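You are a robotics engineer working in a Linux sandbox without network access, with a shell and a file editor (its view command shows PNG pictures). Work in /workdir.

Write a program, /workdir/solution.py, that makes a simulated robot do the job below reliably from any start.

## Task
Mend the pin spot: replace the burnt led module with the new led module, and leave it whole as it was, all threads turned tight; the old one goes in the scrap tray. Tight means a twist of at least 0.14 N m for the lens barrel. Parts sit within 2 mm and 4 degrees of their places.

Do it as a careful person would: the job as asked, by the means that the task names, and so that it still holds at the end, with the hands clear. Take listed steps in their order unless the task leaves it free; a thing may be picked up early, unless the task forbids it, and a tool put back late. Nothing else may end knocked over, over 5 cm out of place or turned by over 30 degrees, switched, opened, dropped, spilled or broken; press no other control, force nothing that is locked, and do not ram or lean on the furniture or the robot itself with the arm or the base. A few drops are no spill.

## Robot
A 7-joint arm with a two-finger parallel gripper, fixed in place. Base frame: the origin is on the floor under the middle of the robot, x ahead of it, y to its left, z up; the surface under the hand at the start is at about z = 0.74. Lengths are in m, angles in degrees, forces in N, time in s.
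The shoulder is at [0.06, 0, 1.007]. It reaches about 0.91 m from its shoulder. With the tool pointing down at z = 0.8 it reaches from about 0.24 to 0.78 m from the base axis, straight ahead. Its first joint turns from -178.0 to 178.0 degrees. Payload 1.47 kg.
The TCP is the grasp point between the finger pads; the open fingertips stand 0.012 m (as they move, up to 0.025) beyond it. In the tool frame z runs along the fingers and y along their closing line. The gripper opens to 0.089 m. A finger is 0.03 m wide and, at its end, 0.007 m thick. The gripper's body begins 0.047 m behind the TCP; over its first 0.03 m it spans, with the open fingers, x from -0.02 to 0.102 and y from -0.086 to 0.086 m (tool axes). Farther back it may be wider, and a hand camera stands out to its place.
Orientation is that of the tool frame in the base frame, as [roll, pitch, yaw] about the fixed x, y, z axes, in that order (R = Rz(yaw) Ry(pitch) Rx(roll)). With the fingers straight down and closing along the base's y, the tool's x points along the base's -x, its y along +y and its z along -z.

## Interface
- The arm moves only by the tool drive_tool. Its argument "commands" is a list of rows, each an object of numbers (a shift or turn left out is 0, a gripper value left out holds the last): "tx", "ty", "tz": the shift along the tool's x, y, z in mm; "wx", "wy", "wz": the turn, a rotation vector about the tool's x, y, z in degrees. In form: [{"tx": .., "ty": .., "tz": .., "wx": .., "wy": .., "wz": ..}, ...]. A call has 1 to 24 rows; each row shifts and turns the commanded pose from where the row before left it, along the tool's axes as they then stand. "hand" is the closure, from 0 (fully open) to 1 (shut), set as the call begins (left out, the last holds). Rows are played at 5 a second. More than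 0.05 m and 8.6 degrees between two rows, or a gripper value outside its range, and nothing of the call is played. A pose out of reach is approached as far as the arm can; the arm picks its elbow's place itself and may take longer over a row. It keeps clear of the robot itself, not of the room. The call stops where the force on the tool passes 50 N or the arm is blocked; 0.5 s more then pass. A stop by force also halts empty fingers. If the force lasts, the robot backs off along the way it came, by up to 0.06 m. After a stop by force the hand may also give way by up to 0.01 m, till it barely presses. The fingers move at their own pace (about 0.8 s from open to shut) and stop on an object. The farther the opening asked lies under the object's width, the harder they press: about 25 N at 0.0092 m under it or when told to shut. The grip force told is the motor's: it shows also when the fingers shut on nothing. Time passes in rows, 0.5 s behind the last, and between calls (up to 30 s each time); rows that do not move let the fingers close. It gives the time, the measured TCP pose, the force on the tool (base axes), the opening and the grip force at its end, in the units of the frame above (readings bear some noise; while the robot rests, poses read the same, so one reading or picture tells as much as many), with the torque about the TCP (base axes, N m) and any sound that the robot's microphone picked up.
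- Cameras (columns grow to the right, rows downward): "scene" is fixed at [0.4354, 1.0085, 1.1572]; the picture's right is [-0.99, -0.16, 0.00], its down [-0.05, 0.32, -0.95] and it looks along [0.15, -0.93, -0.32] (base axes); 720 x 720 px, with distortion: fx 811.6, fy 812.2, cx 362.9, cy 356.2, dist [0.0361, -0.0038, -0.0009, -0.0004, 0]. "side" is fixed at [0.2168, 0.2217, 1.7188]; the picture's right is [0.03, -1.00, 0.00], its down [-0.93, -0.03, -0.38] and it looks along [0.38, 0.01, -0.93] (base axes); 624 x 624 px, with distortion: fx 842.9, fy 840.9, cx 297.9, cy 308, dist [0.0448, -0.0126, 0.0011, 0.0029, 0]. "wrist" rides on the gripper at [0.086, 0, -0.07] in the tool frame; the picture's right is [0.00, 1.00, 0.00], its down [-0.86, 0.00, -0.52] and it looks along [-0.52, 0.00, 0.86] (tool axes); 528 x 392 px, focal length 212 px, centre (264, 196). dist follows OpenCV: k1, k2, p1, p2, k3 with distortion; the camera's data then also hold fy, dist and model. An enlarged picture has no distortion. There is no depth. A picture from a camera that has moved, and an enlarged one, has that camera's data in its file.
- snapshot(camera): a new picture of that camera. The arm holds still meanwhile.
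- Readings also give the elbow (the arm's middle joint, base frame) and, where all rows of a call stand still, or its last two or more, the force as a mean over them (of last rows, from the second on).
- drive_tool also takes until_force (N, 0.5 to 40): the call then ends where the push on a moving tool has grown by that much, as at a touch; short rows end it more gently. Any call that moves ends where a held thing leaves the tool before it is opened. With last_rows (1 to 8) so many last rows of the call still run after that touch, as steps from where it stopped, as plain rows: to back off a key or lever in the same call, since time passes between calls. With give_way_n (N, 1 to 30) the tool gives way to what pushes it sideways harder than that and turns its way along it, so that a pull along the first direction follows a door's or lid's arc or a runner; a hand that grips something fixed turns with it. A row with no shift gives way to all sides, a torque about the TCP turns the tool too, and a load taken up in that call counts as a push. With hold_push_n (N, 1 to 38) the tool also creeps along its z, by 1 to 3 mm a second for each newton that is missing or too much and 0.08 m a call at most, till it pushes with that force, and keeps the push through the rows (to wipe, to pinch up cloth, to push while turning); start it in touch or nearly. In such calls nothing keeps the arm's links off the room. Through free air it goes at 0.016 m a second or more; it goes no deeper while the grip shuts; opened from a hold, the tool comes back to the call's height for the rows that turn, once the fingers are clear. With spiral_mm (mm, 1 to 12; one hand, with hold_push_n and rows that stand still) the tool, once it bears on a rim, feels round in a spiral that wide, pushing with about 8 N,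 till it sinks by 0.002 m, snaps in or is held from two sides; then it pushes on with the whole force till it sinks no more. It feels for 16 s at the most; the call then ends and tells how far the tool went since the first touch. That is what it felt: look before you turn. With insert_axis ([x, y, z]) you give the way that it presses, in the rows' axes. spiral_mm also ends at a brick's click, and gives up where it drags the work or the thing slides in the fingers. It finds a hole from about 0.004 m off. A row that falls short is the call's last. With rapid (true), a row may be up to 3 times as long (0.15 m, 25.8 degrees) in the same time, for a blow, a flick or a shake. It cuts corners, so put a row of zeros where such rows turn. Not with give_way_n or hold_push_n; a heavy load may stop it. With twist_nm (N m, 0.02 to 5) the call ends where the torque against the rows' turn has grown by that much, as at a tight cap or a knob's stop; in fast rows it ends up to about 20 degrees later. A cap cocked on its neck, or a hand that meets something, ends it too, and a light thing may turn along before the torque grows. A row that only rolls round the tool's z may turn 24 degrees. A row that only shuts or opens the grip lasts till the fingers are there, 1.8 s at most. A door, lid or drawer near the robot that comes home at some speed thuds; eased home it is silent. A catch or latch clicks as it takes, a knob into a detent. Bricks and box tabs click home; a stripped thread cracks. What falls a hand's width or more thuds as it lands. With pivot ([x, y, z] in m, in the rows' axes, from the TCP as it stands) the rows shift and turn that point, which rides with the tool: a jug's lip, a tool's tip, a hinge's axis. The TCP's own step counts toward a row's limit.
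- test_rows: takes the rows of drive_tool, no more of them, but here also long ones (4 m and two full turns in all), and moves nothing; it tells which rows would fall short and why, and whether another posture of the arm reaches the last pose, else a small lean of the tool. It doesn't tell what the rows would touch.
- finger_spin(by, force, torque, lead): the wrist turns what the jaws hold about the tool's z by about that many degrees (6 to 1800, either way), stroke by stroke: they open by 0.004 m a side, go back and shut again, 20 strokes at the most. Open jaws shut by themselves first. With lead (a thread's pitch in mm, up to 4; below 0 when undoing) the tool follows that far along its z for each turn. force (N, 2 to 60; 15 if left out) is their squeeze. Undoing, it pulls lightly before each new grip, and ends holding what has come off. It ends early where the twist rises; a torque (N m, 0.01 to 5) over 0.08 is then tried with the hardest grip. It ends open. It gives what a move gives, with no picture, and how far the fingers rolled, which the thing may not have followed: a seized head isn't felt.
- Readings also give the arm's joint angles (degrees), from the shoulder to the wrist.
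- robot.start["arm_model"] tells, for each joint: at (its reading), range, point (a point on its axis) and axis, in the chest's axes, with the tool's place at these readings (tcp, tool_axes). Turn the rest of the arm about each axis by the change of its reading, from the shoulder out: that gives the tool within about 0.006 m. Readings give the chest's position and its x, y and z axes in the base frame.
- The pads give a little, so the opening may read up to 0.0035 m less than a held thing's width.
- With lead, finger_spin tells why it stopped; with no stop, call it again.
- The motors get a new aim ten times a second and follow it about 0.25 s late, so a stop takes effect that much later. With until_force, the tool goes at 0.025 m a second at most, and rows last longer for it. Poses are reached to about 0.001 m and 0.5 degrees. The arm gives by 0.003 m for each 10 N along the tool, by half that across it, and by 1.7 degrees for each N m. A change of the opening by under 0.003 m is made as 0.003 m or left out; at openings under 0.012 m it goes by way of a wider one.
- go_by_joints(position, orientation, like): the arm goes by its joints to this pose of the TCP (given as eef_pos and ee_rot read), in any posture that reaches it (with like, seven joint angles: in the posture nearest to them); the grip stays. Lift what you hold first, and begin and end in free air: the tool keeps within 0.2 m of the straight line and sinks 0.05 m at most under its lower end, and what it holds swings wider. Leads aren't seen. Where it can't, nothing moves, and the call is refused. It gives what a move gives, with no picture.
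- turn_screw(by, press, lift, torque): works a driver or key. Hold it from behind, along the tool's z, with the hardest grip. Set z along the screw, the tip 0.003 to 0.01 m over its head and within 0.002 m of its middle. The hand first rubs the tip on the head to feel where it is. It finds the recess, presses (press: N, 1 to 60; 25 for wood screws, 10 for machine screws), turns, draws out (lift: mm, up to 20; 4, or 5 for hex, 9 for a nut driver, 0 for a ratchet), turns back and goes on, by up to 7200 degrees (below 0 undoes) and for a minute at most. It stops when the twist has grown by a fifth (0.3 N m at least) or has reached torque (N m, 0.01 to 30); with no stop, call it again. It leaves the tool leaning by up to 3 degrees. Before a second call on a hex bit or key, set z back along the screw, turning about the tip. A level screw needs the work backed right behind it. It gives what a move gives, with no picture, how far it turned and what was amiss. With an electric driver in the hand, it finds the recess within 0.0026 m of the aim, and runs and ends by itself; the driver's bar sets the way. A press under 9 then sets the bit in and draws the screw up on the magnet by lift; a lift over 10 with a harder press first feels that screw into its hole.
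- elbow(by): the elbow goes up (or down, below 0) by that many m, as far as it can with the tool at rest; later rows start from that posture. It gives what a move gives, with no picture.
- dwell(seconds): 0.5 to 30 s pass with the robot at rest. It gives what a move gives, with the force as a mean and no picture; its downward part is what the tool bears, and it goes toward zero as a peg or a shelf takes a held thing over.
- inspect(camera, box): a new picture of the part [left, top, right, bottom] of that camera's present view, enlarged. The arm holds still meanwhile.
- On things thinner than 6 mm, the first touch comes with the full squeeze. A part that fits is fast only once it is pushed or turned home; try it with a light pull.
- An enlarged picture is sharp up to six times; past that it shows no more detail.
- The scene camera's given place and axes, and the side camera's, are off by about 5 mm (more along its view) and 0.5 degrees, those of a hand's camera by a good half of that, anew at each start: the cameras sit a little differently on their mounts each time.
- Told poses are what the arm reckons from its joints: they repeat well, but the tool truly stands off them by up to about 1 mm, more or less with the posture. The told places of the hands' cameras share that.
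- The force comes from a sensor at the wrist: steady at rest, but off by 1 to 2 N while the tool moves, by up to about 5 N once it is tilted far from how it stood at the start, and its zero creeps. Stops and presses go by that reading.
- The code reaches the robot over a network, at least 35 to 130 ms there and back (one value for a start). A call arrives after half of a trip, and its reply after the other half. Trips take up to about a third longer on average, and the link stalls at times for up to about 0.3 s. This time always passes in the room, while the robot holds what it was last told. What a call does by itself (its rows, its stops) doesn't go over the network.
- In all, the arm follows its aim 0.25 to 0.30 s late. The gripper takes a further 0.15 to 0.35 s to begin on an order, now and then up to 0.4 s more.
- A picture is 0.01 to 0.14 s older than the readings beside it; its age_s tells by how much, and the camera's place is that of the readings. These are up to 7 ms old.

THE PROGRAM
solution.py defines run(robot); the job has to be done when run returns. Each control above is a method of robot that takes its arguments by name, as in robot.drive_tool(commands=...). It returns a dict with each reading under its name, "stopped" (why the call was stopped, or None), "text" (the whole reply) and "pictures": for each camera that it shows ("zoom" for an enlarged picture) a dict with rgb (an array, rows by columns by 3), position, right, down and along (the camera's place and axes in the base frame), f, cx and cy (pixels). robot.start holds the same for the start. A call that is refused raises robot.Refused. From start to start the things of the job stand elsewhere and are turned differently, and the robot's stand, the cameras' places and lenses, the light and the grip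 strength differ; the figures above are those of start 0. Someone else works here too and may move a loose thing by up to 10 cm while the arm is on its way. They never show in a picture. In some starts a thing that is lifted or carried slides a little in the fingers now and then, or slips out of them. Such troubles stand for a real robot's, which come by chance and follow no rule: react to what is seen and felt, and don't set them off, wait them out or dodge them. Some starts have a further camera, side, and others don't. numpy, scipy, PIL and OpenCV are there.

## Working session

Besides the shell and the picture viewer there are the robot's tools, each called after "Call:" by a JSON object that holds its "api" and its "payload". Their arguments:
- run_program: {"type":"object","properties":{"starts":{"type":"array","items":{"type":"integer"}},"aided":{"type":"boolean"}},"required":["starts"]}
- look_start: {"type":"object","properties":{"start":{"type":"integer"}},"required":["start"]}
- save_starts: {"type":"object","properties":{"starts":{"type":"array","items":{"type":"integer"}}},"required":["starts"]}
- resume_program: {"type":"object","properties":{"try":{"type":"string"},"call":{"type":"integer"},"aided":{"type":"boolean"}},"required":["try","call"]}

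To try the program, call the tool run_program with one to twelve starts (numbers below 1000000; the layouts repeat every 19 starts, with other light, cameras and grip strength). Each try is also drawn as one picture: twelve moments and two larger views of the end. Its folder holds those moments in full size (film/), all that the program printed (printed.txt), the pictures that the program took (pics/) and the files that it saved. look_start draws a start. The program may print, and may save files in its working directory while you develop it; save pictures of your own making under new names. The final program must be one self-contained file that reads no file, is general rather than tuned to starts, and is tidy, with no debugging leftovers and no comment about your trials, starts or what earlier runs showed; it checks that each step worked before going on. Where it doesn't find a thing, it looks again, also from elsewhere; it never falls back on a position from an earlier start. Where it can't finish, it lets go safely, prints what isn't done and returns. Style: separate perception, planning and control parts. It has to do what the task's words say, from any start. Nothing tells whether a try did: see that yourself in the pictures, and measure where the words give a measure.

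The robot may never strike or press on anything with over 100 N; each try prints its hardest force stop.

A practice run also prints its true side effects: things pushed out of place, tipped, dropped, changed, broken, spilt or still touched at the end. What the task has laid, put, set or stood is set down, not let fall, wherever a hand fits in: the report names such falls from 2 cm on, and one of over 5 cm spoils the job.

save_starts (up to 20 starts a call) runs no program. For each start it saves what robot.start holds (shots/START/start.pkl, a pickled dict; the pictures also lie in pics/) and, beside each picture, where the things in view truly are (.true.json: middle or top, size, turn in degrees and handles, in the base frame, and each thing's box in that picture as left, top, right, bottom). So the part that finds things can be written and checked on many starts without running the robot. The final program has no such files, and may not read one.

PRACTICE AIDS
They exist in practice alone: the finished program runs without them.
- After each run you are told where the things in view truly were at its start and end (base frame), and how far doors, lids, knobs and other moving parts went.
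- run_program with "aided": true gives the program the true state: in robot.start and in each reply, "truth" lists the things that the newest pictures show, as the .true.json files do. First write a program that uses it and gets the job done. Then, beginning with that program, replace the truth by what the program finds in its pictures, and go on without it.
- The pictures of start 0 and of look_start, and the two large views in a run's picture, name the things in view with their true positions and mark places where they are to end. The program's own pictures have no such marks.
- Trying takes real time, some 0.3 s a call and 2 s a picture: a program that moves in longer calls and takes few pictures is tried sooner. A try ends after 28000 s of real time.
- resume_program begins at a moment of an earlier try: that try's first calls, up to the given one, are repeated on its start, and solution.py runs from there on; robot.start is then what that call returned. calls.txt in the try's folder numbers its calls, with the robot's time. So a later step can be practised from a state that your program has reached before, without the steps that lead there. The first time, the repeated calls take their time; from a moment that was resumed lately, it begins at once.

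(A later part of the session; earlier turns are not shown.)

```bash
cd /workdir; ls; ls dev runs; cat dev/collect.py
```

```text
dev
pics
runs
shots
solution.py
start0
v
dev:
base.py
collect.py
logs.py
mont.py

runs:
002_start0
003_start0
004_start0
005_start0
006_start0
007_start0
008_start0
009_start1
009_start12
009_start6
009_start9
010_start13
010_start16
010_start18
010_start2
010_start24
010_start3
010_start4
010_start7
import numpy as np, pickle, cv2
from scipy.spatial.transform import Rotation as Rot
def down(yaw): return Rot.from_euler('xyz',[180,0,yaw],degrees=True)
LOG=[]
import builtins
OUT=open('trace.txt','w',buffering=1)
def print(*a): builtins.print(*a,file=OUT)
class Lost(Exception): pass
class A:
    def __init__(s,robot):
        s.r=robot; s.take(robot.start,'start'); s.sync(); s.known={}
        for t in robot.start['truth']:
            if 'centre' in t: s.known[t['name']]=t
    def sync(s): s.cp=s.p.copy(); s.cR=s.R
    def take(s,r,tag=''):
        s.last=r; s.p=np.array(r['eef_pos']); s.R=Rot.from_euler('xyz',r['ee_rot'],degrees=True)
        known=('time','eef_pos','ee_rot','ft_force','ft_torque','gripper_width','gripper_force','joint angles','elbow','chest','joints allow','mean force','stopped in')
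        extra=[l for l in r['text'].split('\n') if not l.startswith(known)]
        print(tag,r['time'],r['eef_pos'],r['ee_rot'],'F',r['ft_force'],'T',r['ft_torque'],'w',r['gripper_width'],r['gripper_force'],'J',r['joint angles'],r['stopped'] or '',extra or '')
        return r
    def move(s,p,yaw,step=0.03,turn=8,tag='move',still=0,pre=0,free=True,**k):
        R1=down(yaw); d=np.array(p)-s.cp; rv=(s.cR.inv()*R1).as_rotvec()
        n=int(max(1,np.ceil(np.linalg.norm(d)/step),np.ceil(np.degrees(np.linalg.norm(rv))/turn)))
        rows=[];R=s.cR
        for i in range(n):
            t=R.inv().apply(d/n)*1000; w=np.degrees(rv/n)
            rows.append(dict(tx=t[0],ty=t[1],tz=t[2],wx=w[0],wy=w[1],wz=w[2])); R=R*Rot.from_rotvec(rv/n)
        rows=[dict(tx=0)]*pre+[{a:float(b) for a,b in r.items()} for r in rows]+[dict(tx=0)]*still
        r=s.take(s.r.drive_tool(commands=rows,**k),tag)
        if r['stopped']: s.sync()
        else:
            s.cp=np.array(p,float); s.cR=R1
            if free:
                s.cp+=0.3*(s.p-s.cp); s.cR=s.cR*Rot.from_rotvec(0.3*(s.cR.inv()*s.R).as_rotvec())
        if r['stopped'] and 'left the tool' in r['stopped']: raise Lost()
        return r
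    def grip(s,w): return s.take(s.r.drive_tool(commands=[dict(tx=0)],hand=H(w)),'grip')
    def keep(s,r,tag):
        pic=dict(list(r['pictures'].values())[0]); pic['rgb']=cv2.imencode('.png',pic['rgb'])[1]
        LOG.append(dict(tag=tag,pic=pic,p=s.p,R=s.R.as_matrix(),truth=r['truth'],w=s.last['gripper_width'],J=s.last['joint angles']))
        for t in r['truth']:
            if 'centre' in t:
                o=s.known.get(t['name'])
                if o is None or o['centre']!=t['centre'] or o['tilt']!=t['tilt']: print('   TRUE',tag,t['name'],t['centre'],t['yaw'],'tilt',t['tilt'],'rel',np.round(s.R.inv().apply(t['centre']-s.p)*1000,1))
                s.known[t['name']]=t
    def snap(s,tag,cam='wrist'): s.keep(s.r.snapshot(camera=cam),tag)
    def zoom(s,tag,p,size=0.085):
        pos=s.p+s.R.apply([0.086,0,-0.07]); d=np.array(p)-pos; z=d@s.R.apply([-.517,0,.856])
        u=264+212.5*(d@s.R.apply([0,1,0]))/z; v=196+212.5*(d@s.R.apply([-.856,0,-.517]))/z
        h=212.5*size/z/2; w=h*528/392
        s.keep(s.r.inspect(camera='wrist',box=[int(u-w),int(v-h),int(u+w),int(v+h)]),tag)
def H(w): return float(np.clip(1-w/0.089,0,1))
#        height, dia, tcp over foot, foot in lamp, depth of fit
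P={'lens barrel':(0.056,0.054,0.040,0.797,0.047),'mounted lens':(0.016,0.044,0.0305,0.824,0.006),'reflector cup':(0.026,0.044,0.029,0.804,0.004),
   'burnt led module':(0.014,0.036,0.030,0.794,0.004),'new led module':(0.014,0.036,0.030,0.794,0.004)}
def run(robot):
    try: job(robot)
    finally: pickle.dump(LOG,open('log.pkl','wb'))
def job(robot):
    a=A(robot)
    L=np.array(a.known['lens barrel']['centre'][:2]); az=np.degrees(np.arctan2(L[1],L[0]-0.06)); Y=az+115
    at=lambda p,z:np.array([p[0],p[1],z])
    a.take(robot.go_by_joints(position=[0.45,0.1,1.12],orientation=[180,0,170],like=[14,-10,0,100,0,90,-156]),'joints'); a.sync()
    a.snap('survey')
    a.move([0.62,0.12,1.10],170); a.snap('survey')
    a.move(at(L,0.96),Y); a.zoom('cal',at(L,0.84),0.14)
    for y in (az+160,az+40,Y):
        a.move(at(L,0.892),y,still=1); a.zoom('cal',at(L,0.84))
    others=[np.array(a.known[n]['centre'][:2]) for n in ('new led module','scrap tray')]
    spots=[]
    for n in range(3):
        c=[L+[x,y] for x in np.arange(-0.25,0.01,0.01) for y in np.arange(-0.1,0.25,0.01)]
        c=[p for p in c if np.abs(p-L).max()>0.13 and np.linalg.norm(p-others[0])>0.1 and np.linalg.norm(p-others[1])>0.14 and all(np.linalg.norm(p-q)>0.1 for q in spots)]
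        spots.append(min(c,key=lambda p:np.linalg.norm(p-L)))
    print(spots)
    a.move(at(spots[0],0.89),Y,hand=H(0.02)); a.snap('spot'); a.move(at(spots[0],0.772),Y); a.move(at(spots[0],0.758),Y,step=0.001,until_force=3,tag='touch')
    a.move(at(spots[0],0.89),Y,hand=0); a.move(at(L,0.89),az+40,hand=H(0.068))
    z=0.8305
    a.move(at(L,z),az+40)
    for i in range(16):
        a.grip(0.03); z+=0.002/3
        a.move(at(L,z),az+160,turn=20,free=False,tag='undo')
        if i>=8:
            r=a.move(at(L,z+0.004),az+160,step=0.002,free=False,tag='pull',until_force=4)
            if not r['stopped'] and r['ft_force'][2]>-3: break
            a.move(at(L,z),az+160,free=False)
        a.move(at(L,z),az+40,turn=23,pre=4,hand=H(0.066),tag='back')
    def lift(name,p):
        h,d,g,f,dep=P[name]
        a.move(at(p,a.cp[2]+0.012),yaw(),step=0.004,tag='lift')
        top=(0.851 if name=='lens barrel' else f+dep+0.012)+g
        a.move(at(p,top),yaw(),step=0.012,tag='lift')
        a.zoom('held '+name,at(a.p,a.p[2]-g+h-0.008))
    def yaw(): return a.cR.as_euler('xyz',degrees=True)[2]
    def pick(name):
        h,d,g,f,dep=P[name]
        for i in range(3):
            t=a.known[name]
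            a.move(at(a.cp,max(a.cp[2],0.89)),Y,hand=H(d+0.03))
            a.move(at(t['centre'],0.89),Y); a.snap('over '+name)
            t=a.known[name]
            if t['tilt']>10:
                builtins.print('TIPPED',t)
                a.move([0.5,0.15,1.08],170); a.snap('survey lost')
                for y in (Y,az+160,az+60):
                    a.move(at(t['centre'],0.93),y,still=1); a.zoom('tipped '+name,t['centre'],0.13)
                raise SystemExit
            a.move(at(t['centre'],t['foot_top_z'][0]+h+0.045),Y,still=1); a.zoom('look '+name,at(t['centre'],t['foot_top_z'][0]+h-0.005))
            if np.linalg.norm(np.array(a.known[name]['centre'])-t['centre'])<0.002: break
        a.move(at(t['centre'],t['foot_top_z'][0]+g),Y,hand=H(d+0.014),step=0.015); a.grip(d-0.02)
    def put(name,p,z):
        h,d,g,f,dep=P[name]
        a.move(at(p,a.cp[2]),Y,step=0.025,tag='carry'); a.move(at(p,z+g+0.012),Y,step=0.02,tag='carry')
        a.zoom('held '+name,at(a.p,a.p[2]-g+h-0.008))
        a.move(at(p,z+g-0.006),Y,step=0.002,until_force=3,tag='down'); a.grip(d+0.012)
        a.move(at(p,z+h+0.045),Y,still=1); a.zoom('put '+name,at(p,z+h-0.005))
    def insert(name):
        h,d,g,f,dep=P[name]
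        a.move(at(L,a.cp[2]),Y,step=0.025,tag='carry')
        a.zoom('held '+name,at(a.p,a.p[2]-g+h-0.008))
        off=np.array(a.known[name]['centre'])[:2]-a.p[:2]
        q=L-(off if np.linalg.norm(off)>0.0025 else 0)
        a.move(at(q,f+dep+g+0.002),Y,step=0.005)
        a.move(at(q,f+g-0.003),Y,step=0.0015 if dep<0.01 else 0.003,until_force=4,tag='down')
        if a.p[2]>f+g+0.0015:
            a.take(robot.drive_tool(commands=[dict(tz=0)]*6,hold_push_n=5,give_way_n=1),'yield'); a.sync()
        if a.p[2]>f+g+0.0025:
            a.take(robot.drive_tool(commands=[dict(tz=0)]*3,hold_push_n=6,spiral_mm=3),'spiral'); a.sync()
        if name=='lens barrel': return
        a.grip(d+0.012)
        a.move(at(L,f+h+0.045),Y,still=1); a.zoom('seated '+name,at(L,f+h-0.005))
    def transfer(name,act,held=False):
        for i in range(4):
            try:
                if not held: pick(name)
                held=False
                lift(name,a.cp.copy()); act(); return
            except Lost:
                builtins.print('LOST',name);print('LOST',name); a.snap('lost '+name); a.take(robot.dwell(seconds=1),'dwell'); a.snap('lost '+name,'scene'); a.snap('lost '+name)
    transfer('lens barrel',lambda:put('lens barrel',spots[2],0.74),True)
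    transfer('mounted lens',lambda:put('mounted lens',spots[1],0.74))
    transfer('reflector cup',lambda:put('reflector cup',spots[0],0.74))
    a.move(at(a.cp,0.9),Y); a.move(at(a.known['scrap tray']['centre'],0.92),Y); a.snap('tray')
    transfer('burnt led module',lambda:put('burnt led module',a.known['scrap tray']['centre'],0.744))
    for n in ('new led module','reflector cup','mounted lens','lens barrel'): transfer(n,lambda:insert(n))
    z=a.p[2]-0.0005
    y0=Y
    for i in range(14):
        z-=0.002*(y0-az-40)/360
        r=a.move(at(L,z),az+40,turn=15,free=False,tag='screw',twist_nm=0.15)
        if r['stopped']: break
        a.move(at(L,z),az+160,turn=23,pre=4,hand=H(0.066),tag='back'); a.grip(0.03); y0=az+160
    a.grip(0.068); a.move(at(L,0.892),Y,still=1); a.zoom('end',at(L,0.84))
```

```bash
cd /workdir; ls runs/010_start4; cat runs/010_start4/trace.txt | cut -c1-220 | tail -n 120
```

```text
calls.txt
film
film.png
log.pkl
pics
printed.txt
solution.py
trace.txt
start 0.0 [0.4319, -0.1669, 1.0325] [-180.0, 0.1, 180.0] F [0.0, 0.0, 0.0] T [0.0, 0.0, 0.0] w 0.089 0.1 J [-42.5, -14.5, 16.4, 120.6, 4.2, 73.3, 152.2]  
joints 6.8 [0.4502, 0.0999, 1.1203] [180.0, 0.1, 170.1] F [0.0, -0.4, -0.1] T [0.06, -0.01, 0.0] w 0.089 0.1 J [18.7, -13.8, -3.6, 106.2, -0.9, 87.5, -155.0]  
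move 8.8 [0.6201, 0.1198, 1.1005] [180.0, 0.1, 170.1] F [-0.2, -0.1, 0.5] T [0.01, -0.03, 0.0] w 0.089 0.0 J [15.6, 21.5, -5.0, 67.0, 1.8, 91.5, -159.0]  
   TRUE survey pin spot body [0.69, 0.25, 0.769] -90.0 tilt 0 rel [-45.9 140.3 331.6]
   TRUE survey scrap tray [0.729, 0.094, 0.752] 25.0 tilt 0 rel [-111.1   -6.7  348.7]
   TRUE survey pin spot leaflet [0.966, 0.134, 0.873] -90.0 tilt 0 rel [-337.9   73.5  228.1]
move 10.9 [0.69, 0.2493, 0.9596] [180.0, 0.1, 136.5] F [0.2, -0.2, 0.5] T [0.02, 0.03, 0.01] w 0.089 0.0 J [24.3, 48.2, -5.9, 47.7, 4.3, 84.3, -116.5]  
move 13.0 [0.6898, 0.2498, 0.8914] [180.0, -0.3, -178.5] F [0.1, -0.4, 0.2] T [0.07, 0.02, 0.0] w 0.089 0.0 J [21.8, 47.8, -0.4, 59.2, 0.4, 73.2, -160.1]  
move 16.9 [0.6898, 0.2497, 0.8917] [-179.8, -0.2, 61.5] F [-0.2, 0.1, -0.1] T [-0.01, -0.03, 0.0] w 0.089 0.1 J [32.4, 49.0, -19.8, 59.5, 15.8, 73.9, -46.9]  
move 19.9 [0.6895, 0.2497, 0.8915] [-180.0, 0.0, 136.7] F [-0.1, 0.1, 0.0] T [-0.01, -0.02, 0.0] w 0.089 0.1 J [26.2, 47.7, -8.3, 59.8, 6.4, 72.9, -117.9]  
[array([0.55, 0.25]), array([0.69, 0.39]), array([0.59, 0.39])]
move 21.8 [0.5493, 0.2502, 0.8894] [179.8, 0.0, 136.7] F [-0.2, -0.1, -0.1] T [0.02, -0.02, 0.0] w 0.0198 0.0 J [33.3, 19.5, -7.0, 105.1, 2.9, 55.4, -111.6]  
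move 23.3 [0.55, 0.2502, 0.7717] [179.9, -0.1, 136.6] F [0.0, 0.4, 0.0] T [-0.05, -0.01, 0.01] w 0.0198 0.1 J [33.4, 31.0, -6.9, 109.3, 5.7, 40.0, -113.4]  
touch 25.8 [0.55, 0.2503, 0.7658] [179.9, 0.0, 136.6] F [-0.8, 0.1, 0.4] T [-0.02, -0.11, 0.0] w 0.0205 0.0 J [33.3, 31.7, -6.7, 109.4, 5.7, 39.2, -113.4] stopped in row 9: the force on the tool changed by as much as was
move 27.4 [0.549, 0.2499, 0.889] [-179.9, 0.0, 136.6] F [-0.4, -0.2, -0.1] T [0.03, -0.06, 0.0] w 0.089 0.0 J [33.1, 19.6, -6.7, 104.9, 2.7, 55.8, -111.3]  
move 30.0 [0.6895, 0.2501, 0.8897] [180.0, 0.2, 61.4] F [-0.4, -0.3, 0.3] T [0.04, -0.04, 0.0] w 0.0678 0.0 J [31.7, 49.0, -18.3, 59.5, 14.1, 73.7, -46.0]  
move 31.0 [0.6904, 0.2501, 0.8296] [-179.9, 0.2, 61.6] F [0.2, 0.4, 0.5] T [-0.05, 0.01, 0.02] w 0.0678 0.1 J [31.7, 52.0, -17.0, 64.1, 14.5, 66.1, -46.7]  
grip 32.7 [0.6904, 0.2499, 0.83] [180.0, 0.2, 61.6] F [0.3, -0.6, 0.5] T [0.06, -0.06, 0.0] w 0.0541 28.5 J [31.7, 51.9, -17.1, 64.2, 14.5, 66.0, -46.7]  
undo 34.7 [0.6901, 0.2499, 0.8309] [-180.0, 0.2, -178.3] F [-0.1, -0.9, 0.1] T [0.0, -0.02, 0.03] w 0.0541 28.1 J [19.9, 50.1, 3.0, 65.4, -2.6, 64.3, -158.8]  
back 37.7 [0.6902, 0.2494, 0.8306] [-179.9, -0.1, 61.3] F [0.0, 0.2, 0.1] T [-0.03, 0.0, 0.0] w 0.0659 0.0 J [32.0, 51.6, -17.6, 64.7, 15.2, 65.8, -46.8]  
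grip 38.9 [0.6903, 0.2499, 0.8306] [180.0, -0.1, 61.7] F [0.7, -0.4, -0.5] T [0.02, -0.05, -0.02] w 0.0541 28.0 J [32.0, 51.6, -17.5, 64.7, 15.0, 65.7, -47.1]  
undo 40.9 [0.6903, 0.2499, 0.8312] [180.0, 0.2, -178.3] F [0.0, -0.1, 0.2] T [0.01, 0.0, 0.02] w 0.0541 27.1 J [19.0, 50.2, 4.5, 65.3, -3.9, 64.4, -158.1]  
back 44.0 [0.6908, 0.2499, 0.8311] [180.0, 0.3, 61.5] F [0.2, -0.6, 0.4] T [0.08, 0.03, 0.01] w 0.0659 0.0 J [32.6, 52.1, -18.7, 64.0, 15.8, 66.4, -47.2]  
grip 45.2 [0.6902, 0.2498, 0.8321] [179.9, 0.3, 61.6] F [0.2, -1.2, 2.4] T [0.06, 0.0, 0.0] w 0.0541 28.1 J [32.6, 52.0, -18.7, 64.1, 15.7, 66.4, -47.2]  
undo 47.2 [0.6906, 0.25, 0.8328] [-180.0, 0.0, -177.7] F [-0.5, -1.0, 2.5] T [0.01, -0.08, 0.0] w 0.0541 27.5 J [19.6, 50.3, 3.3, 64.7, -2.8, 65.0, -159.3]  
back 50.2 [0.6897, 0.2506, 0.8324] [-179.9, -0.1, 61.7] F [-0.1, 0.3, 0.5] T [-0.04, -0.02, 0.0] w 0.0659 0.0 J [32.2, 51.4, -17.8, 64.8, 15.3, 65.9, -47.2]  
grip 51.7 [0.6904, 0.25, 0.8323] [179.9, -0.1, 61.8] F [1.7, -0.8, 0.0] T [0.01, -0.1, -0.01] w 0.0541 28.0 J [32.1, 51.5, -17.8, 64.7, 15.2, 65.8, -47.3]  
undo 53.5 [0.6901, 0.2499, 0.8329] [180.0, 0.2, -178.1] F [0.2, -0.1, 0.1] T [0.02, 0.03, -0.03] w 0.0541 28.4 J [19.1, 50.0, 4.3, 65.3, -3.7, 64.6, -158.5]  
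back 56.5 [0.6899, 0.2497, 0.8324] [179.9, -0.2, 61.6] F [0.1, 0.2, 0.3] T [-0.02, 0.03, 0.0] w 0.0659 0.2 J [31.6, 51.2, -16.8, 65.0, 14.4, 65.5, -46.8]  
grip 58.0 [0.6905, 0.2503, 0.8329] [179.8, -0.2, 61.9] F [1.3, -0.5, 0.0] T [-0.01, -0.06, -0.02] w 0.0541 28.3 J [31.6, 51.2, -16.7, 64.9, 14.3, 65.6, -46.9]  
undo 60.0 [0.6899, 0.2497, 0.8336] [179.9, 0.1, -178.0] F [-0.3, -0.9, -0.1] T [-0.02, -0.04, 0.03] w 0.0541 27.9 J [20.0, 49.9, 2.7, 65.2, -2.2, 64.7, -159.3]  
back 63.0 [0.6901, 0.2501, 0.833] [180.0, 0.1, 61.7] F [0.0, -0.1, 0.0] T [0.01, 0.0, 0.0] w 0.0659 0.0 J [32.2, 51.6, -17.9, 64.3, 15.2, 66.3, -47.2]  
grip 64.4 [0.6904, 0.25, 0.8332] [179.9, 0.1, 61.8] F [1.4, -0.5, -0.1] T [0.0, -0.03, 0.0] w 0.0541 28.3 J [32.2, 51.6, -17.8, 64.3, 15.1, 66.2, -47.2]  
undo 67.0 [0.6901, 0.2498, 0.8337] [-180.0, 0.2, -178.2] F [0.4, -0.2, -1.6] T [0.04, 0.05, 0.02] w 0.0541 27.5 J [19.1, 50.0, 4.2, 65.1, -3.6, 64.8, -158.4]  
back 71.0 [0.6905, 0.2497, 0.8345] [179.9, -0.2, 61.8] F [0.1, 0.0, 0.0] T [0.0, 0.01, 0.0] w 0.0659 0.1 J [32.6, 51.4, -18.6, 64.7, 15.9, 66.0, -47.6]  
grip 72.4 [0.6904, 0.2498, 0.8348] [179.9, -0.2, 61.8] F [0.0, 0.1, 0.5] T [0.01, 0.05, 0.0] w 0.0541 27.5 J [32.6, 51.4, -18.6, 64.7, 15.9, 66.1, -47.6]  
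undo 74.3 [0.6904, 0.2498, 0.8354] [-180.0, 0.1, -178.2] F [0.4, -0.7, 0.3] T [0.05, 0.04, 0.03] w 0.0541 28.1 J [19.8, 50.0, 3.0, 64.8, -2.5, 65.1, -159.0]  
back 77.5 [0.6901, 0.2499, 0.8351] [180.0, -0.1, 61.8] F [-0.1, -0.1, 0.2] T [0.02, -0.02, 0.0] w 0.0666 0.1 J [32.0, 51.3, -17.6, 64.5, 15.0, 66.2, -47.2]  
grip 78.7 [0.6904, 0.2497, 0.8353] [179.9, -0.1, 61.9] F [0.8, -0.4, 0.3] T [-0.01, -0.05, 0.0] w 0.0541 28.3 J [32.0, 51.3, -17.6, 64.6, 15.0, 66.1, -47.3]  
undo 80.5 [0.6906, 0.2498, 0.8359] [-180.0, 0.0, -178.1] F [0.3, 0.1, 0.3] T [-0.02, -0.05, 0.02] w 0.0541 27.8 J [19.0, 50.2, 4.4, 64.4, -3.7, 65.5, -158.5]  
back 83.7 [0.69, 0.2495, 0.8354] [-179.8, -0.1, 61.5] F [-0.1, 0.0, -0.1] T [0.0, -0.02, 0.0] w 0.0659 0.1 J [32.5, 51.5, -18.7, 64.3, 16.1, 66.7, -47.4]  
grip 85.1 [0.6904, 0.2497, 0.8358] [179.9, 0.4, 61.5] F [1.1, -0.3, 0.3] T [-0.03, -0.05, -0.01] w 0.0541 27.9 J [32.6, 51.8, -18.8, 63.7, 15.7, 67.1, -47.1]  
undo 87.1 [0.69, 0.2499, 0.8365] [-180.0, 0.2, -178.0] F [2.0, 0.0, -0.3] T [-0.04, -0.05, 0.01] w 0.0541 27.4 J [19.9, 49.7, 2.9, 65.1, -2.5, 65.0, -159.1]  
pull 88.4 [0.6902, 0.2499, 0.8398] [180.0, 0.2, -178.1] F [0.2, 0.1, -0.7] T [-0.02, 0.04, 0.0] w 0.0541 27.5 J [19.9, 49.6, 3.0, 64.8, -2.5, 65.5, -159.1]  
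lift 89.8 [0.6899, 0.2499, 0.8521] [180.0, 0.2, -178.1] F [-0.1, -0.2, -1.2] T [0.03, -0.01, 0.0] w 0.0541 28.0 J [19.8, 48.9, 3.1, 64.0, -2.6, 67.0, -159.1]  
lift 91.2 [0.6898, 0.2497, 0.8908] [180.0, 0.2, -178.1] F [0.2, -0.1, -0.8] T [0.01, 0.02, 0.0] w 0.0541 28.0 J [19.7, 47.3, 3.5, 60.3, -2.8, 72.2, -159.0]  
   TRUE held lens barrel lens barrel [0.689, 0.25, 0.879] -89.0 tilt 0 rel [ 0.8  0.3 11.8]
carry 93.5 [0.5904, 0.3905, 0.8908] [-179.9, 0.0, 136.6] F [0.0, 0.0, -1.4] T [0.0, 0.01, 0.0] w 0.0541 27.9 J [37.2, 42.1, -1.3, 69.1, 0.9, 68.9, -100.6]  
carry 95.1 [0.5901, 0.3903, 0.7928] [-180.0, 0.1, 136.7] F [0.1, 0.2, -0.4] T [-0.03, 0.02, 0.0] w 0.0541 28.0 J [37.9, 48.2, -2.2, 75.2, 1.9, 56.6, -101.2]  
   TRUE held lens barrel lens barrel [0.589, 0.39, 0.781] -134.0 tilt 0 rel [ 0.6 -1.  11.8]
down 97.8 [0.5903, 0.3905, 0.7795] [-179.9, 0.1, 136.6] F [-0.2, -0.3, -0.1] T [0.01, 0.0, 0.0] w 0.0541 27.7 J [37.8, 49.5, -2.0, 75.1, 1.7, 55.4, -101.1] stopped in row 9: the force on the tool changed by as much as wa
grip 99.2 [0.5903, 0.3906, 0.7795] [-179.9, 0.1, 136.6] F [0.2, 0.1, 0.0] T [-0.01, 0.01, 0.0] w 0.0659 0.0 J [37.8, 49.5, -2.0, 75.1, 1.7, 55.4, -101.1]  
move 100.6 [0.5895, 0.3898, 0.8411] [-179.9, 0.1, 136.6] F [-0.2, 0.1, 0.1] T [-0.02, -0.03, -0.01] w 0.0666 0.1 J [37.4, 44.4, -1.5, 73.5, 1.1, 62.2, -100.8]  
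   TRUE put lens barrel lens barrel [0.59, 0.391, 0.768] -134.0 tilt 0 rel [ 0.6  1.3 73.1]
move 101.8 [0.5893, 0.389, 0.8897] [-179.9, 0.1, 136.6] F [0.1, 0.1, -0.2] T [-0.03, 0.01, 0.0] w 0.0739 0.0 J [37.1, 41.7, -1.1, 70.0, 0.7, 68.4, -100.7]  
move 103.6 [0.6902, 0.2506, 0.8898] [180.0, 0.0, 136.7] F [-0.2, 0.3, -0.3] T [-0.03, -0.03, 0.0] w 0.0742 0.1 J [22.6, 47.8, -1.6, 59.6, 1.3, 72.7, -115.6]  
move 104.7 [0.6903, 0.25, 0.8846] [-179.9, 0.1, 136.6] F [-0.1, 0.0, 0.0] T [0.0, -0.02, 0.0] w 0.0742 0.1 J [22.6, 47.9, -1.7, 60.2, 1.2, 71.9, -115.5]  
move 106.1 [0.6901, 0.2496, 0.8545] [179.9, -0.3, 136.6] F [-0.2, -0.2, 0.0] T [0.01, -0.03, 0.0] w 0.0582 0.1 J [23.7, 49.0, -3.7, 63.4, 3.4, 67.7, -116.7]  
grip 107.5 [0.6902, 0.2497, 0.8544] [179.9, -0.3, 136.6] F [0.1, -0.4, 0.0] T [0.05, 0.01, 0.0] w 0.0442 27.8 J [23.7, 49.0, -3.7, 63.3, 3.4, 67.7, -116.6]  
lift 108.9 [0.6899, 0.2498, 0.8666] [179.9, -0.3, 136.6] F [0.1, -0.1, -0.1] T [0.01, 0.01, 0.0] w 0.0442 27.8 J [23.6, 48.4, -3.6, 62.5, 3.2, 69.2, -116.5]  
lift 109.9 [0.6902, 0.2506, 0.8719] [-179.9, 0.1, 136.6] F [-0.1, 0.0, 0.4] T [0.0, -0.01, 0.01] w 0.0442 27.4 J [23.8, 48.5, -3.7, 61.3, 2.8, 70.3, -116.3]  
   TRUE held mounted lens mounted lens [0.691, 0.25, 0.852] -90.0 tilt 0 rel [-1.   0.1 19.9]
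carry 111.6 [0.6882, 0.3421, 0.8717] [180.0, 0.1, 136.6] F [0.2, 0.2, 0.0] T [-0.03, 0.03, 0.01] w 0.0442 27.7 J [29.1, 68.9, -2.1, 25.0, 1.9, 86.1, -108.5]  ['out of reach, approached as far as the arm can: row 5 (row 5
carry 113.3 [0.689, 0.3573, 0.7846] [179.9, 0.1, 136.6] F [-0.2, -0.2, 0.4] T [0.03, -0.03, 0.0] w 0.0442 27.6 J [30.0, 74.2, -1.5, 29.4, 1.3, 76.3, -107.3]  
   TRUE held mounted lens mounted lens [0.689, 0.357, 0.763] -90.0 tilt 0 rel [-0.2 -0.3 21.6]
down 116.0 [0.6874, 0.363, 0.7705] [-180.0, 0.1, 136.6] F [0.4, 0.2, 0.4] T [-0.02, 0.07, 0.0] w 0.0442 27.8 J [30.3, 79.8, -1.3, 21.3, 1.2, 78.8, -106.8] stopped in row 10: the force on the tool changed by as much as wa
grip 117.3 [0.6881, 0.3628, 0.7705] [179.8, 0.1, 136.6] F [0.3, 0.0, -0.1] T [-0.01, 0.03, -0.01] w 0.0557 0.0 J [30.3, 79.6, -1.3, 21.8, 1.2, 78.5, -106.9]  
move 118.2 [0.6881, 0.3628, 0.7705] [179.9, 0.1, 136.6] F [0.2, 0.0, 0.0] T [-0.01, 0.03, 0.0] w 0.0557 0.0 J [30.3, 79.6, -1.3, 21.8, 1.2, 78.5, -106.9]  ['out of reach, approached as far as the arm can: row 1 (row 1: t
   TRUE put mounted lens mounted lens [0.688, 0.363, 0.75] -90.0 tilt 0 rel [ 0.2  0.  20.5]
move 119.4 [0.6869, 0.3616, 0.8066] [179.8, 0.1, 136.6] F [0.5, 0.2, 0.2] T [-0.04, 0.07, -0.02] w 0.0736 0.2 J [30.2, 77.8, -1.3, 19.1, 1.2, 82.9, -106.8]  ['out of reach, approached as far as the arm can: row 2 (row 2:
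move 121.2 [0.6875, 0.2362, 0.8317] [179.8, 0.1, 136.7] F [0.1, -0.1, -0.2] T [0.01, 0.01, 0.0] w 0.0736 0.0 J [19.8, 48.0, 1.3, 68.9, -1.0, 62.9, -115.6]  
   TRUE over reflector cup reflector cup [0.69, 0.249, 0.817] -24.0 tilt 0 rel [ 7.  11.  14.7]
move 122.4 [0.6888, 0.239, 0.8346] [179.8, 0.1, 136.6] F [-0.1, 0.4, 0.0] T [-0.06, -0.01, 0.0] w 0.0736 0.1 J [20.1, 48.5, 1.2, 67.5, -1.1, 63.8, -115.3]  
move 123.7 [0.6912, 0.2435, 0.8102] [179.1, 0.3, 136.6] F [1.4, 0.9, 6.7] T [0.2, -0.12, -0.02] w 0.0589 2.4 J [20.1, 50.5, 1.6, 68.4, -1.2, 60.2, -115.0]  
grip 125.1 [0.6937, 0.2461, 0.8145] [178.7, 0.2, 136.7] F [4.6, 3.7, 10.5] T [0.01, 0.16, -0.04] w 0.0454 27.8 J [20.0, 50.6, 1.8, 67.5, -1.1, 60.7, -115.1]  
lift 126.5 [0.6902, 0.2439, 0.8147] [179.9, 0.0, 136.7] F [4.3, 3.3, -2.1] T [-0.04, -0.06, -0.06] w 0.0454 27.4 J [20.1, 50.6, 1.7, 67.1, -1.4, 62.1, -114.9]  
lift 127.8 [0.69, 0.2427, 0.8346] [-179.9, 0.1, 136.7] F [0.8, 0.1, -11.3] T [-0.03, 0.0, -0.01] w 0.0454 28.0 J [20.1, 49.4, 1.7, 65.9, -1.6, 64.8, -114.8]  
   TRUE held reflector cup reflector cup [0.686, 0.246, 0.835] -24.0 tilt 0 rel [ 5.2 -0.3 -0.4]
   TRUE held reflector cup burnt led module [0.686, 0.247, 0.819] -85.0 tilt 0 rel [ 5.9  0.4 15.6]
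   TRUE held reflector cup pin spot body [0.685, 0.246, 0.787] -90.0 tilt 0 rel [ 6.  -0.9 47.6]
carry 130.5 [0.5488, 0.2473, 0.8358] [-179.5, -0.2, 136.6] F [0.2, 0.2, -12.4] T [-0.07, -0.01, 0.0] w 0.0454 28.0 J [25.0, 23.9, 2.0, 107.9, -1.1, 48.8, -109.0]  
carry 132.1 [0.5507, 0.247, 0.8142] [-179.6, -0.2, 136.8] F [-2.8, -2.6, -4.7] T [-0.16, 0.22, 0.05] w 0.0454 27.7 J [24.1, 26.3, 2.8, 108.2, -1.6, 45.9, -109.0] stopped in row 4: the force on the tool passed its limit a
   TRUE held reflector cup reflector cup [0.547, 0.251, 0.817] -24.0 tilt 0 rel [ 5.4  0.4 -2.8]
   TRUE held reflector cup burnt led module [0.547, 0.251, 0.801] -85.0 tilt 0 rel [ 5.4  0.5 13.2]
   TRUE held reflector cup pin spot body [0.546, 0.251, 0.769] -90.0 tilt 0 rel [ 6.   0.  45.2]
```

```bash
cd /workdir; grep -n "out of reach" runs/010_start*/trace.txt | cut -c1-120 | awk -F: '{print $1}' | uniq -c; for s in 2 3 7 13 16; do echo == $s; grep -E "^(down|yield|spiral|screw)|seated" runs/010_start$s/trace.txt | cut -c1-150 | sed 's/J \[.*//' | tail -n 32 | grep -v "^screw"; done
```

```text
      5 runs/010_start18/trace.txt
      3 runs/010_start24/trace.txt
      3 runs/010_start4/trace.txt
== 2
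down 91.8 [0.5397, 0.2902, 0.7797] [-180.0, 0.1, 129.7] F [-0.2, -0.4, 0.3] T [0.01, 0.01, -0.01] w 0.0533 27.6 
down 109.8 [0.5, 0.15, 0.7706] [179.8, 0.1, 129.7] F [-0.5, -0.1, 0.0] T [0.0, -0.03, 0.01] w 0.0437 27.9 
down 127.1 [0.6402, 0.2902, 0.7693] [179.8, 0.2, 129.4] F [-0.2, -0.3, -0.1] T [0.01, -0.03, 0.0] w 0.0432 27.9 
down 150.3 [0.6385, -0.0454, 0.7744] [180.0, 0.0, 129.5] F [0.1, 0.0, 0.2] T [0.02, -0.02, 0.01] w 0.0355 28.1 
down 168.2 [0.6404, 0.15, 0.8264] [180.0, 0.0, 129.5] F [-0.5, -0.2, -0.9] T [0.04, -0.04, 0.0] w 0.036 28.1 
yield 170.0 [0.6403, 0.1499, 0.8235] [179.9, 0.1, 129.5] F [-0.8, -0.3, 4.3] T [-0.02, 0.02, -0.01] w 0.036 28.1 
   TRUE seated new led module new led module [0.64, 0.15, 0.801] 150.0 tilt 0 rel [-0.5  0.9 49.3]
down 188.3 [0.6401, 0.1501, 0.8326] [179.7, 0.0, 129.5] F [0.1, 0.0, 0.6] T [0.04, -0.01, 0.01] w 0.0432 28.0 
   TRUE seated reflector cup reflector cup [0.641, 0.15, 0.817] -91.0 tilt 0 rel [-0.7  1.2 58.2]
down 207.3 [0.6402, 0.1498, 0.8539] [179.8, 0.1, 129.5] F [-0.6, -0.2, 0.1] T [0.02, -0.08, -0.01] w 0.0437 28.1 
   TRUE seated mounted lens mounted lens [0.64, 0.15, 0.834] -90.0 tilt 0 rel [-0.3  0.3 51. ]
down 228.9 [0.6402, 0.15, 0.8367] [-180.0, -0.2, 129.5] F [-0.5, -0.4, 0.3] T [0.04, -0.02, -0.01] w 0.0533 28.3 
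== 3
down 97.4 [0.5396, 0.3399, 0.7796] [-180.0, 0.1, 134.2] F [-0.3, 0.3, 0.0] T [-0.05, -0.07, 0.02] w 0.0536 28.1 
down 115.9 [0.5002, 0.1999, 0.7707] [-180.0, 0.0, 134.0] F [-0.3, 0.1, 0.4] T [-0.03, -0.03, 0.02] w 0.0441 27.9 
down 133.3 [0.6393, 0.3407, 0.7692] [-180.0, 0.0, 134.0] F [-0.2, -0.1, 0.9] T [0.0, -0.02, 0.01] w 0.0426 27.7 
down 156.7 [0.6329, -0.043, 0.7738] [-179.9, 0.0, 134.0] F [-0.4, 0.3, 0.4] T [-0.04, -0.08, 0.0] w 0.0361 27.9 
down 176.3 [0.6404, 0.2002, 0.824] [-179.8, -0.1, 134.0] F [-0.3, 0.0, 0.7] T [-0.01, -0.04, 0.01] w 0.0361 27.9 
   TRUE seated new led module new led module [0.639, 0.2, 0.801] 155.0 tilt 0 rel [ 0.1 -0.2 51.7]
down 194.8 [0.6402, 0.2003, 0.8327] [180.0, -0.1, 134.0] F [0.2, -0.2, 0.7] T [0.06, 0.02, 0.01] w 0.0426 28.1 
   TRUE seated reflector cup new led module [0.64, 0.2, 0.801] 155.0 tilt 0 rel [-0.2  1.2 74. ]
   TRUE seated reflector cup reflector cup [0.64, 0.2, 0.817] -91.0 tilt 0 rel [-0.2  1.2 58. ]
down 213.9 [0.6398, 0.2, 0.8539] [179.8, 0.1, 134.0] F [-0.4, 0.0, 3.0] T [-0.01, -0.01, 0.01] w 0.0441 27.9 
   TRUE seated mounted lens mounted lens [0.64, 0.2, 0.834] -90.0 tilt 0 rel [-0.5 -0.1 49.5]
down 235.6 [0.6398, 0.2003, 0.836] [-179.9, 0.0, 134.0] F [-0.3, 0.8, 0.0] T [-0.11, -0.02, 0.02] w 0.0536 28.1 
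== 7
down 101.8 [0.4904, 0.4399, 0.7824] [179.8, 0.0, 144.4] F [-0.1, -0.4, -0.2] T [0.06, 0.04, -0.01] w 0.0524 27.8 
down 119.6 [0.4501, 0.2999, 0.7758] [-180.0, 0.0, 144.3] F [-0.1, -0.1, 0.1] T [0.01, -0.03, -0.01] w 0.0432 27.9 
down 137.4 [0.5899, 0.4401, 0.7692] [180.0, 0.1, 144.7] F [-0.3, -0.6, 0.0] T [0.06, 0.0, 0.0] w 0.0436 28.4 
down 163.9 [0.4956, 0.003, 0.7736] [180.0, 0.0, 144.4] F [0.0, -0.4, 0.4] T [0.08, 0.0, -0.01] w 0.0356 27.7 
down 182.1 [0.5896, 0.3, 0.8272] [179.7, -0.1, 144.4] F [-0.6, -0.4, -0.3] T [0.08, -0.03, -0.02] w 0.036 27.9 
yield 183.9 [0.5896, 0.3005, 0.824] [-179.9, 0.0, 144.4] F [-1.4, -0.3, 4.3] T [0.04, 0.02, -0.01] w 0.036 27.6 
   TRUE seated new led module new led module [0.59, 0.3, 0.801] 126.0 tilt 0 rel [-0.1  1.7 48.9]
down 203.0 [0.5902, 0.2999, 0.8347] [179.9, -0.1, 144.8] F [-0.2, -0.4, -0.3] T [0.07, -0.04, -0.03] w 0.0436 27.8 
yield 204.9 [0.5903, 0.2999, 0.832] [179.7, 0.0, 144.8] F [-0.7, -0.6, 3.7] T [0.03, -0.04, -0.01] w 0.0436 27.7 
   TRUE seated reflector cup reflector cup [0.59, 0.3, 0.817] -90.0 tilt 0 rel [-1.1  1.2 55.2]
down 224.7 [0.5905, 0.3003, 0.8541] [-180.0, 0.2, 144.4] F [-0.3, 0.0, 0.3] T [0.03, -0.06, -0.03] w 0.0432 28.4 
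   TRUE seated mounted lens mounted lens [0.591, 0.3, 0.834] -92.0 tilt 0 rel [-1.2  0.9 51.4]
down 247.0 [0.5897, 0.3003, 0.8375] [179.9, 0.3, 144.7] F [-0.2, -0.1, 0.4] T [0.02, -0.03, -0.02] w 0.052 27.9 
== 13
down 93.8 [0.5399, 0.2395, 0.7795] [-180.0, -0.3, 124.6] F [0.2, 0.3, 0.4] T [-0.06, 0.02, 0.0] w 0.0528 28.0 
down 112.4 [0.4994, 0.0997, 0.7706] [180.0, 0.0, 124.7] F [0.0, 0.5, 0.6] T [-0.08, -0.01, 0.0] w 0.0433 27.9 
down 130.4 [0.6405, 0.2402, 0.7689] [-180.0, 0.0, 124.6] F [-0.1, 0.5, 0.7] T [-0.1, 0.04, -0.01] w 0.0435 27.3 
down 154.4 [0.5425, -0.0981, 0.774] [179.9, -0.1, 124.7] F [0.0, 0.2, 0.6] T [-0.03, 0.02, 0.0] w 0.0351 28.1 
down 173.9 [0.6403, 0.1, 0.8249] [180.0, 0.0, 124.8] F [0.4, 0.6, 0.5] T [-0.08, 0.03, 0.0] w 0.0356 28.2 
   TRUE seated new led module new led module [0.64, 0.1, 0.801] -83.0 tilt 0 rel [-0.5  0.9 52. ]
down 192.6 [0.6407, 0.1, 0.8333] [-179.9, -0.1, 124.8] F [0.0, 0.7, 1.0] T [-0.11, 0.0, 0.0] w 0.0435 27.9 
   TRUE seated reflector cup reflector cup [0.64, 0.1, 0.817] -91.0 tilt 0 rel [ 0.   0.1 58. ]
down 212.1 [0.6407, 0.1004, 0.8538] [179.8, 0.0, 124.8] F [-0.5, 0.9, 3.3] T [-0.09, 0.04, 0.01] w 0.0433 28.2 
   TRUE seated mounted lens reflector cup [0.641, 0.1, 0.817] -91.0 tilt 0 rel [-0.7  0.6 68.4]
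   TRUE seated mounted lens mounted lens [0.641, 0.1, 0.834] -89.0 tilt 0 rel [-0.7  0.5 51.4]
down 234.5 [0.6398, 0.1008, 0.8374] [-179.9, 0.1, 124.9] F [-0.2, 0.6, 0.5] T [-0.15, 0.0, 0.02] w 0.0519 28.1 
== 16
down 88.3 [0.4897, 0.3906, 0.7798] [179.9, 0.3, 140.1] F [0.3, 0.2, 0.3] T [0.01, 0.03, -0.01] w 0.0536 21.8 
down 106.3 [0.5895, 0.3907, 0.771] [179.9, 0.1, 140.3] F [-0.2, 0.0, 0.4] T [-0.02, 0.02, 0.0] w 0.0437 21.4 
down 123.3 [0.4507, 0.2498, 0.7688] [-179.8, 0.2, 140.3] F [-0.2, -0.2, 0.3] T [0.01, 0.01, 0.0] w 0.0432 22.7 
down 143.5 [0.5282, 0.1173, 0.774] [-180.0, 0.1, 140.3] F [-0.1, -0.1, 0.2] T [0.01, 0.02, 0.0] w 0.0355 21.7 
down 161.1 [0.5904, 0.2505, 0.8237] [179.9, -0.2, 140.2] F [0.0, 0.0, 0.2] T [-0.03, 0.04, 0.0] w 0.0355 22.4 
   TRUE seated new led module new led module [0.59, 0.25, 0.801] -100.0 tilt 0 rel [ 0.6  0.2 52.8]
down 182.6 [0.5912, 0.2499, 0.8334] [180.0, 0.0, 140.2] F [-0.1, 0.0, 0.5] T [0.0, 0.01, 0.01] w 0.0437 22.2 
   TRUE seated reflector cup reflector cup [0.591, 0.25, 0.817] -93.0 tilt 0 rel [-1.2  0.7 58.2]
down 200.7 [0.5909, 0.2502, 0.8544] [-179.9, 0.0, 140.2] F [-0.3, 0.0, 0.4] T [-0.02, 0.0, 0.0] w 0.0437 21.9 
   TRUE seated mounted lens mounted lens [0.591, 0.25, 0.834] -90.0 tilt 0 rel [-1.1  0.2 51. ]
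down 221.8 [0.5903, 0.2501, 0.8366] [-180.0, 0.0, 140.2] F [-0.1, -0.2, 0.6] T [0.01, 0.07, 0.02] w 0.0536 21.8 
```

```bash
cd /workdir; cat dev/logs.py; cat shots/0/*.true.json | head -c 3000; ls shots/0 shots/0/*
```

```text
import pickle,cv2,numpy as np
def load(run):
    L=pickle.load(open(f'/workdir/runs/{run}/log.pkl','rb'))
    for e in L: e['pic']['rgb']=cv2.imdecode(e['pic']['rgb'],1)
    return L
def mont(ims,out,cols,cell,labels=None):
    o=[]
    for i,im in enumerate(ims):
        s=cell/im.shape[1]; im=cv2.resize(np.ascontiguousarray(im[:,:,::-1]),None,fx=s,fy=s,interpolation=cv2.INTER_AREA)
        if labels: cv2.putText(im,str(labels[i]),(3,12),0,0.42,(0,255,255),1)
        o.append(im)
    H=max(i.shape[0] for i in o); o=[cv2.copyMakeBorder(i,0,H-i.shape[0],0,cell-i.shape[1],0) for i in o]
    while len(o)%cols: o.append(o[0]*0)
    cv2.imwrite(out,np.vstack([np.hstack(o[i:i+cols]) for i in range(0,len(o),cols)]))
shots/0/start.pkl

shots/0:
pics
start.pkl

shots/0/pics:
000_scene.json
000_scene.png
000_scene.true.json
000_side.json
000_side.png
000_side.true.json
000_wrist.json
000_wrist.png
000_wrist.true.jsoncat: 'shots/0/*.true.json': No such file or directory
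```

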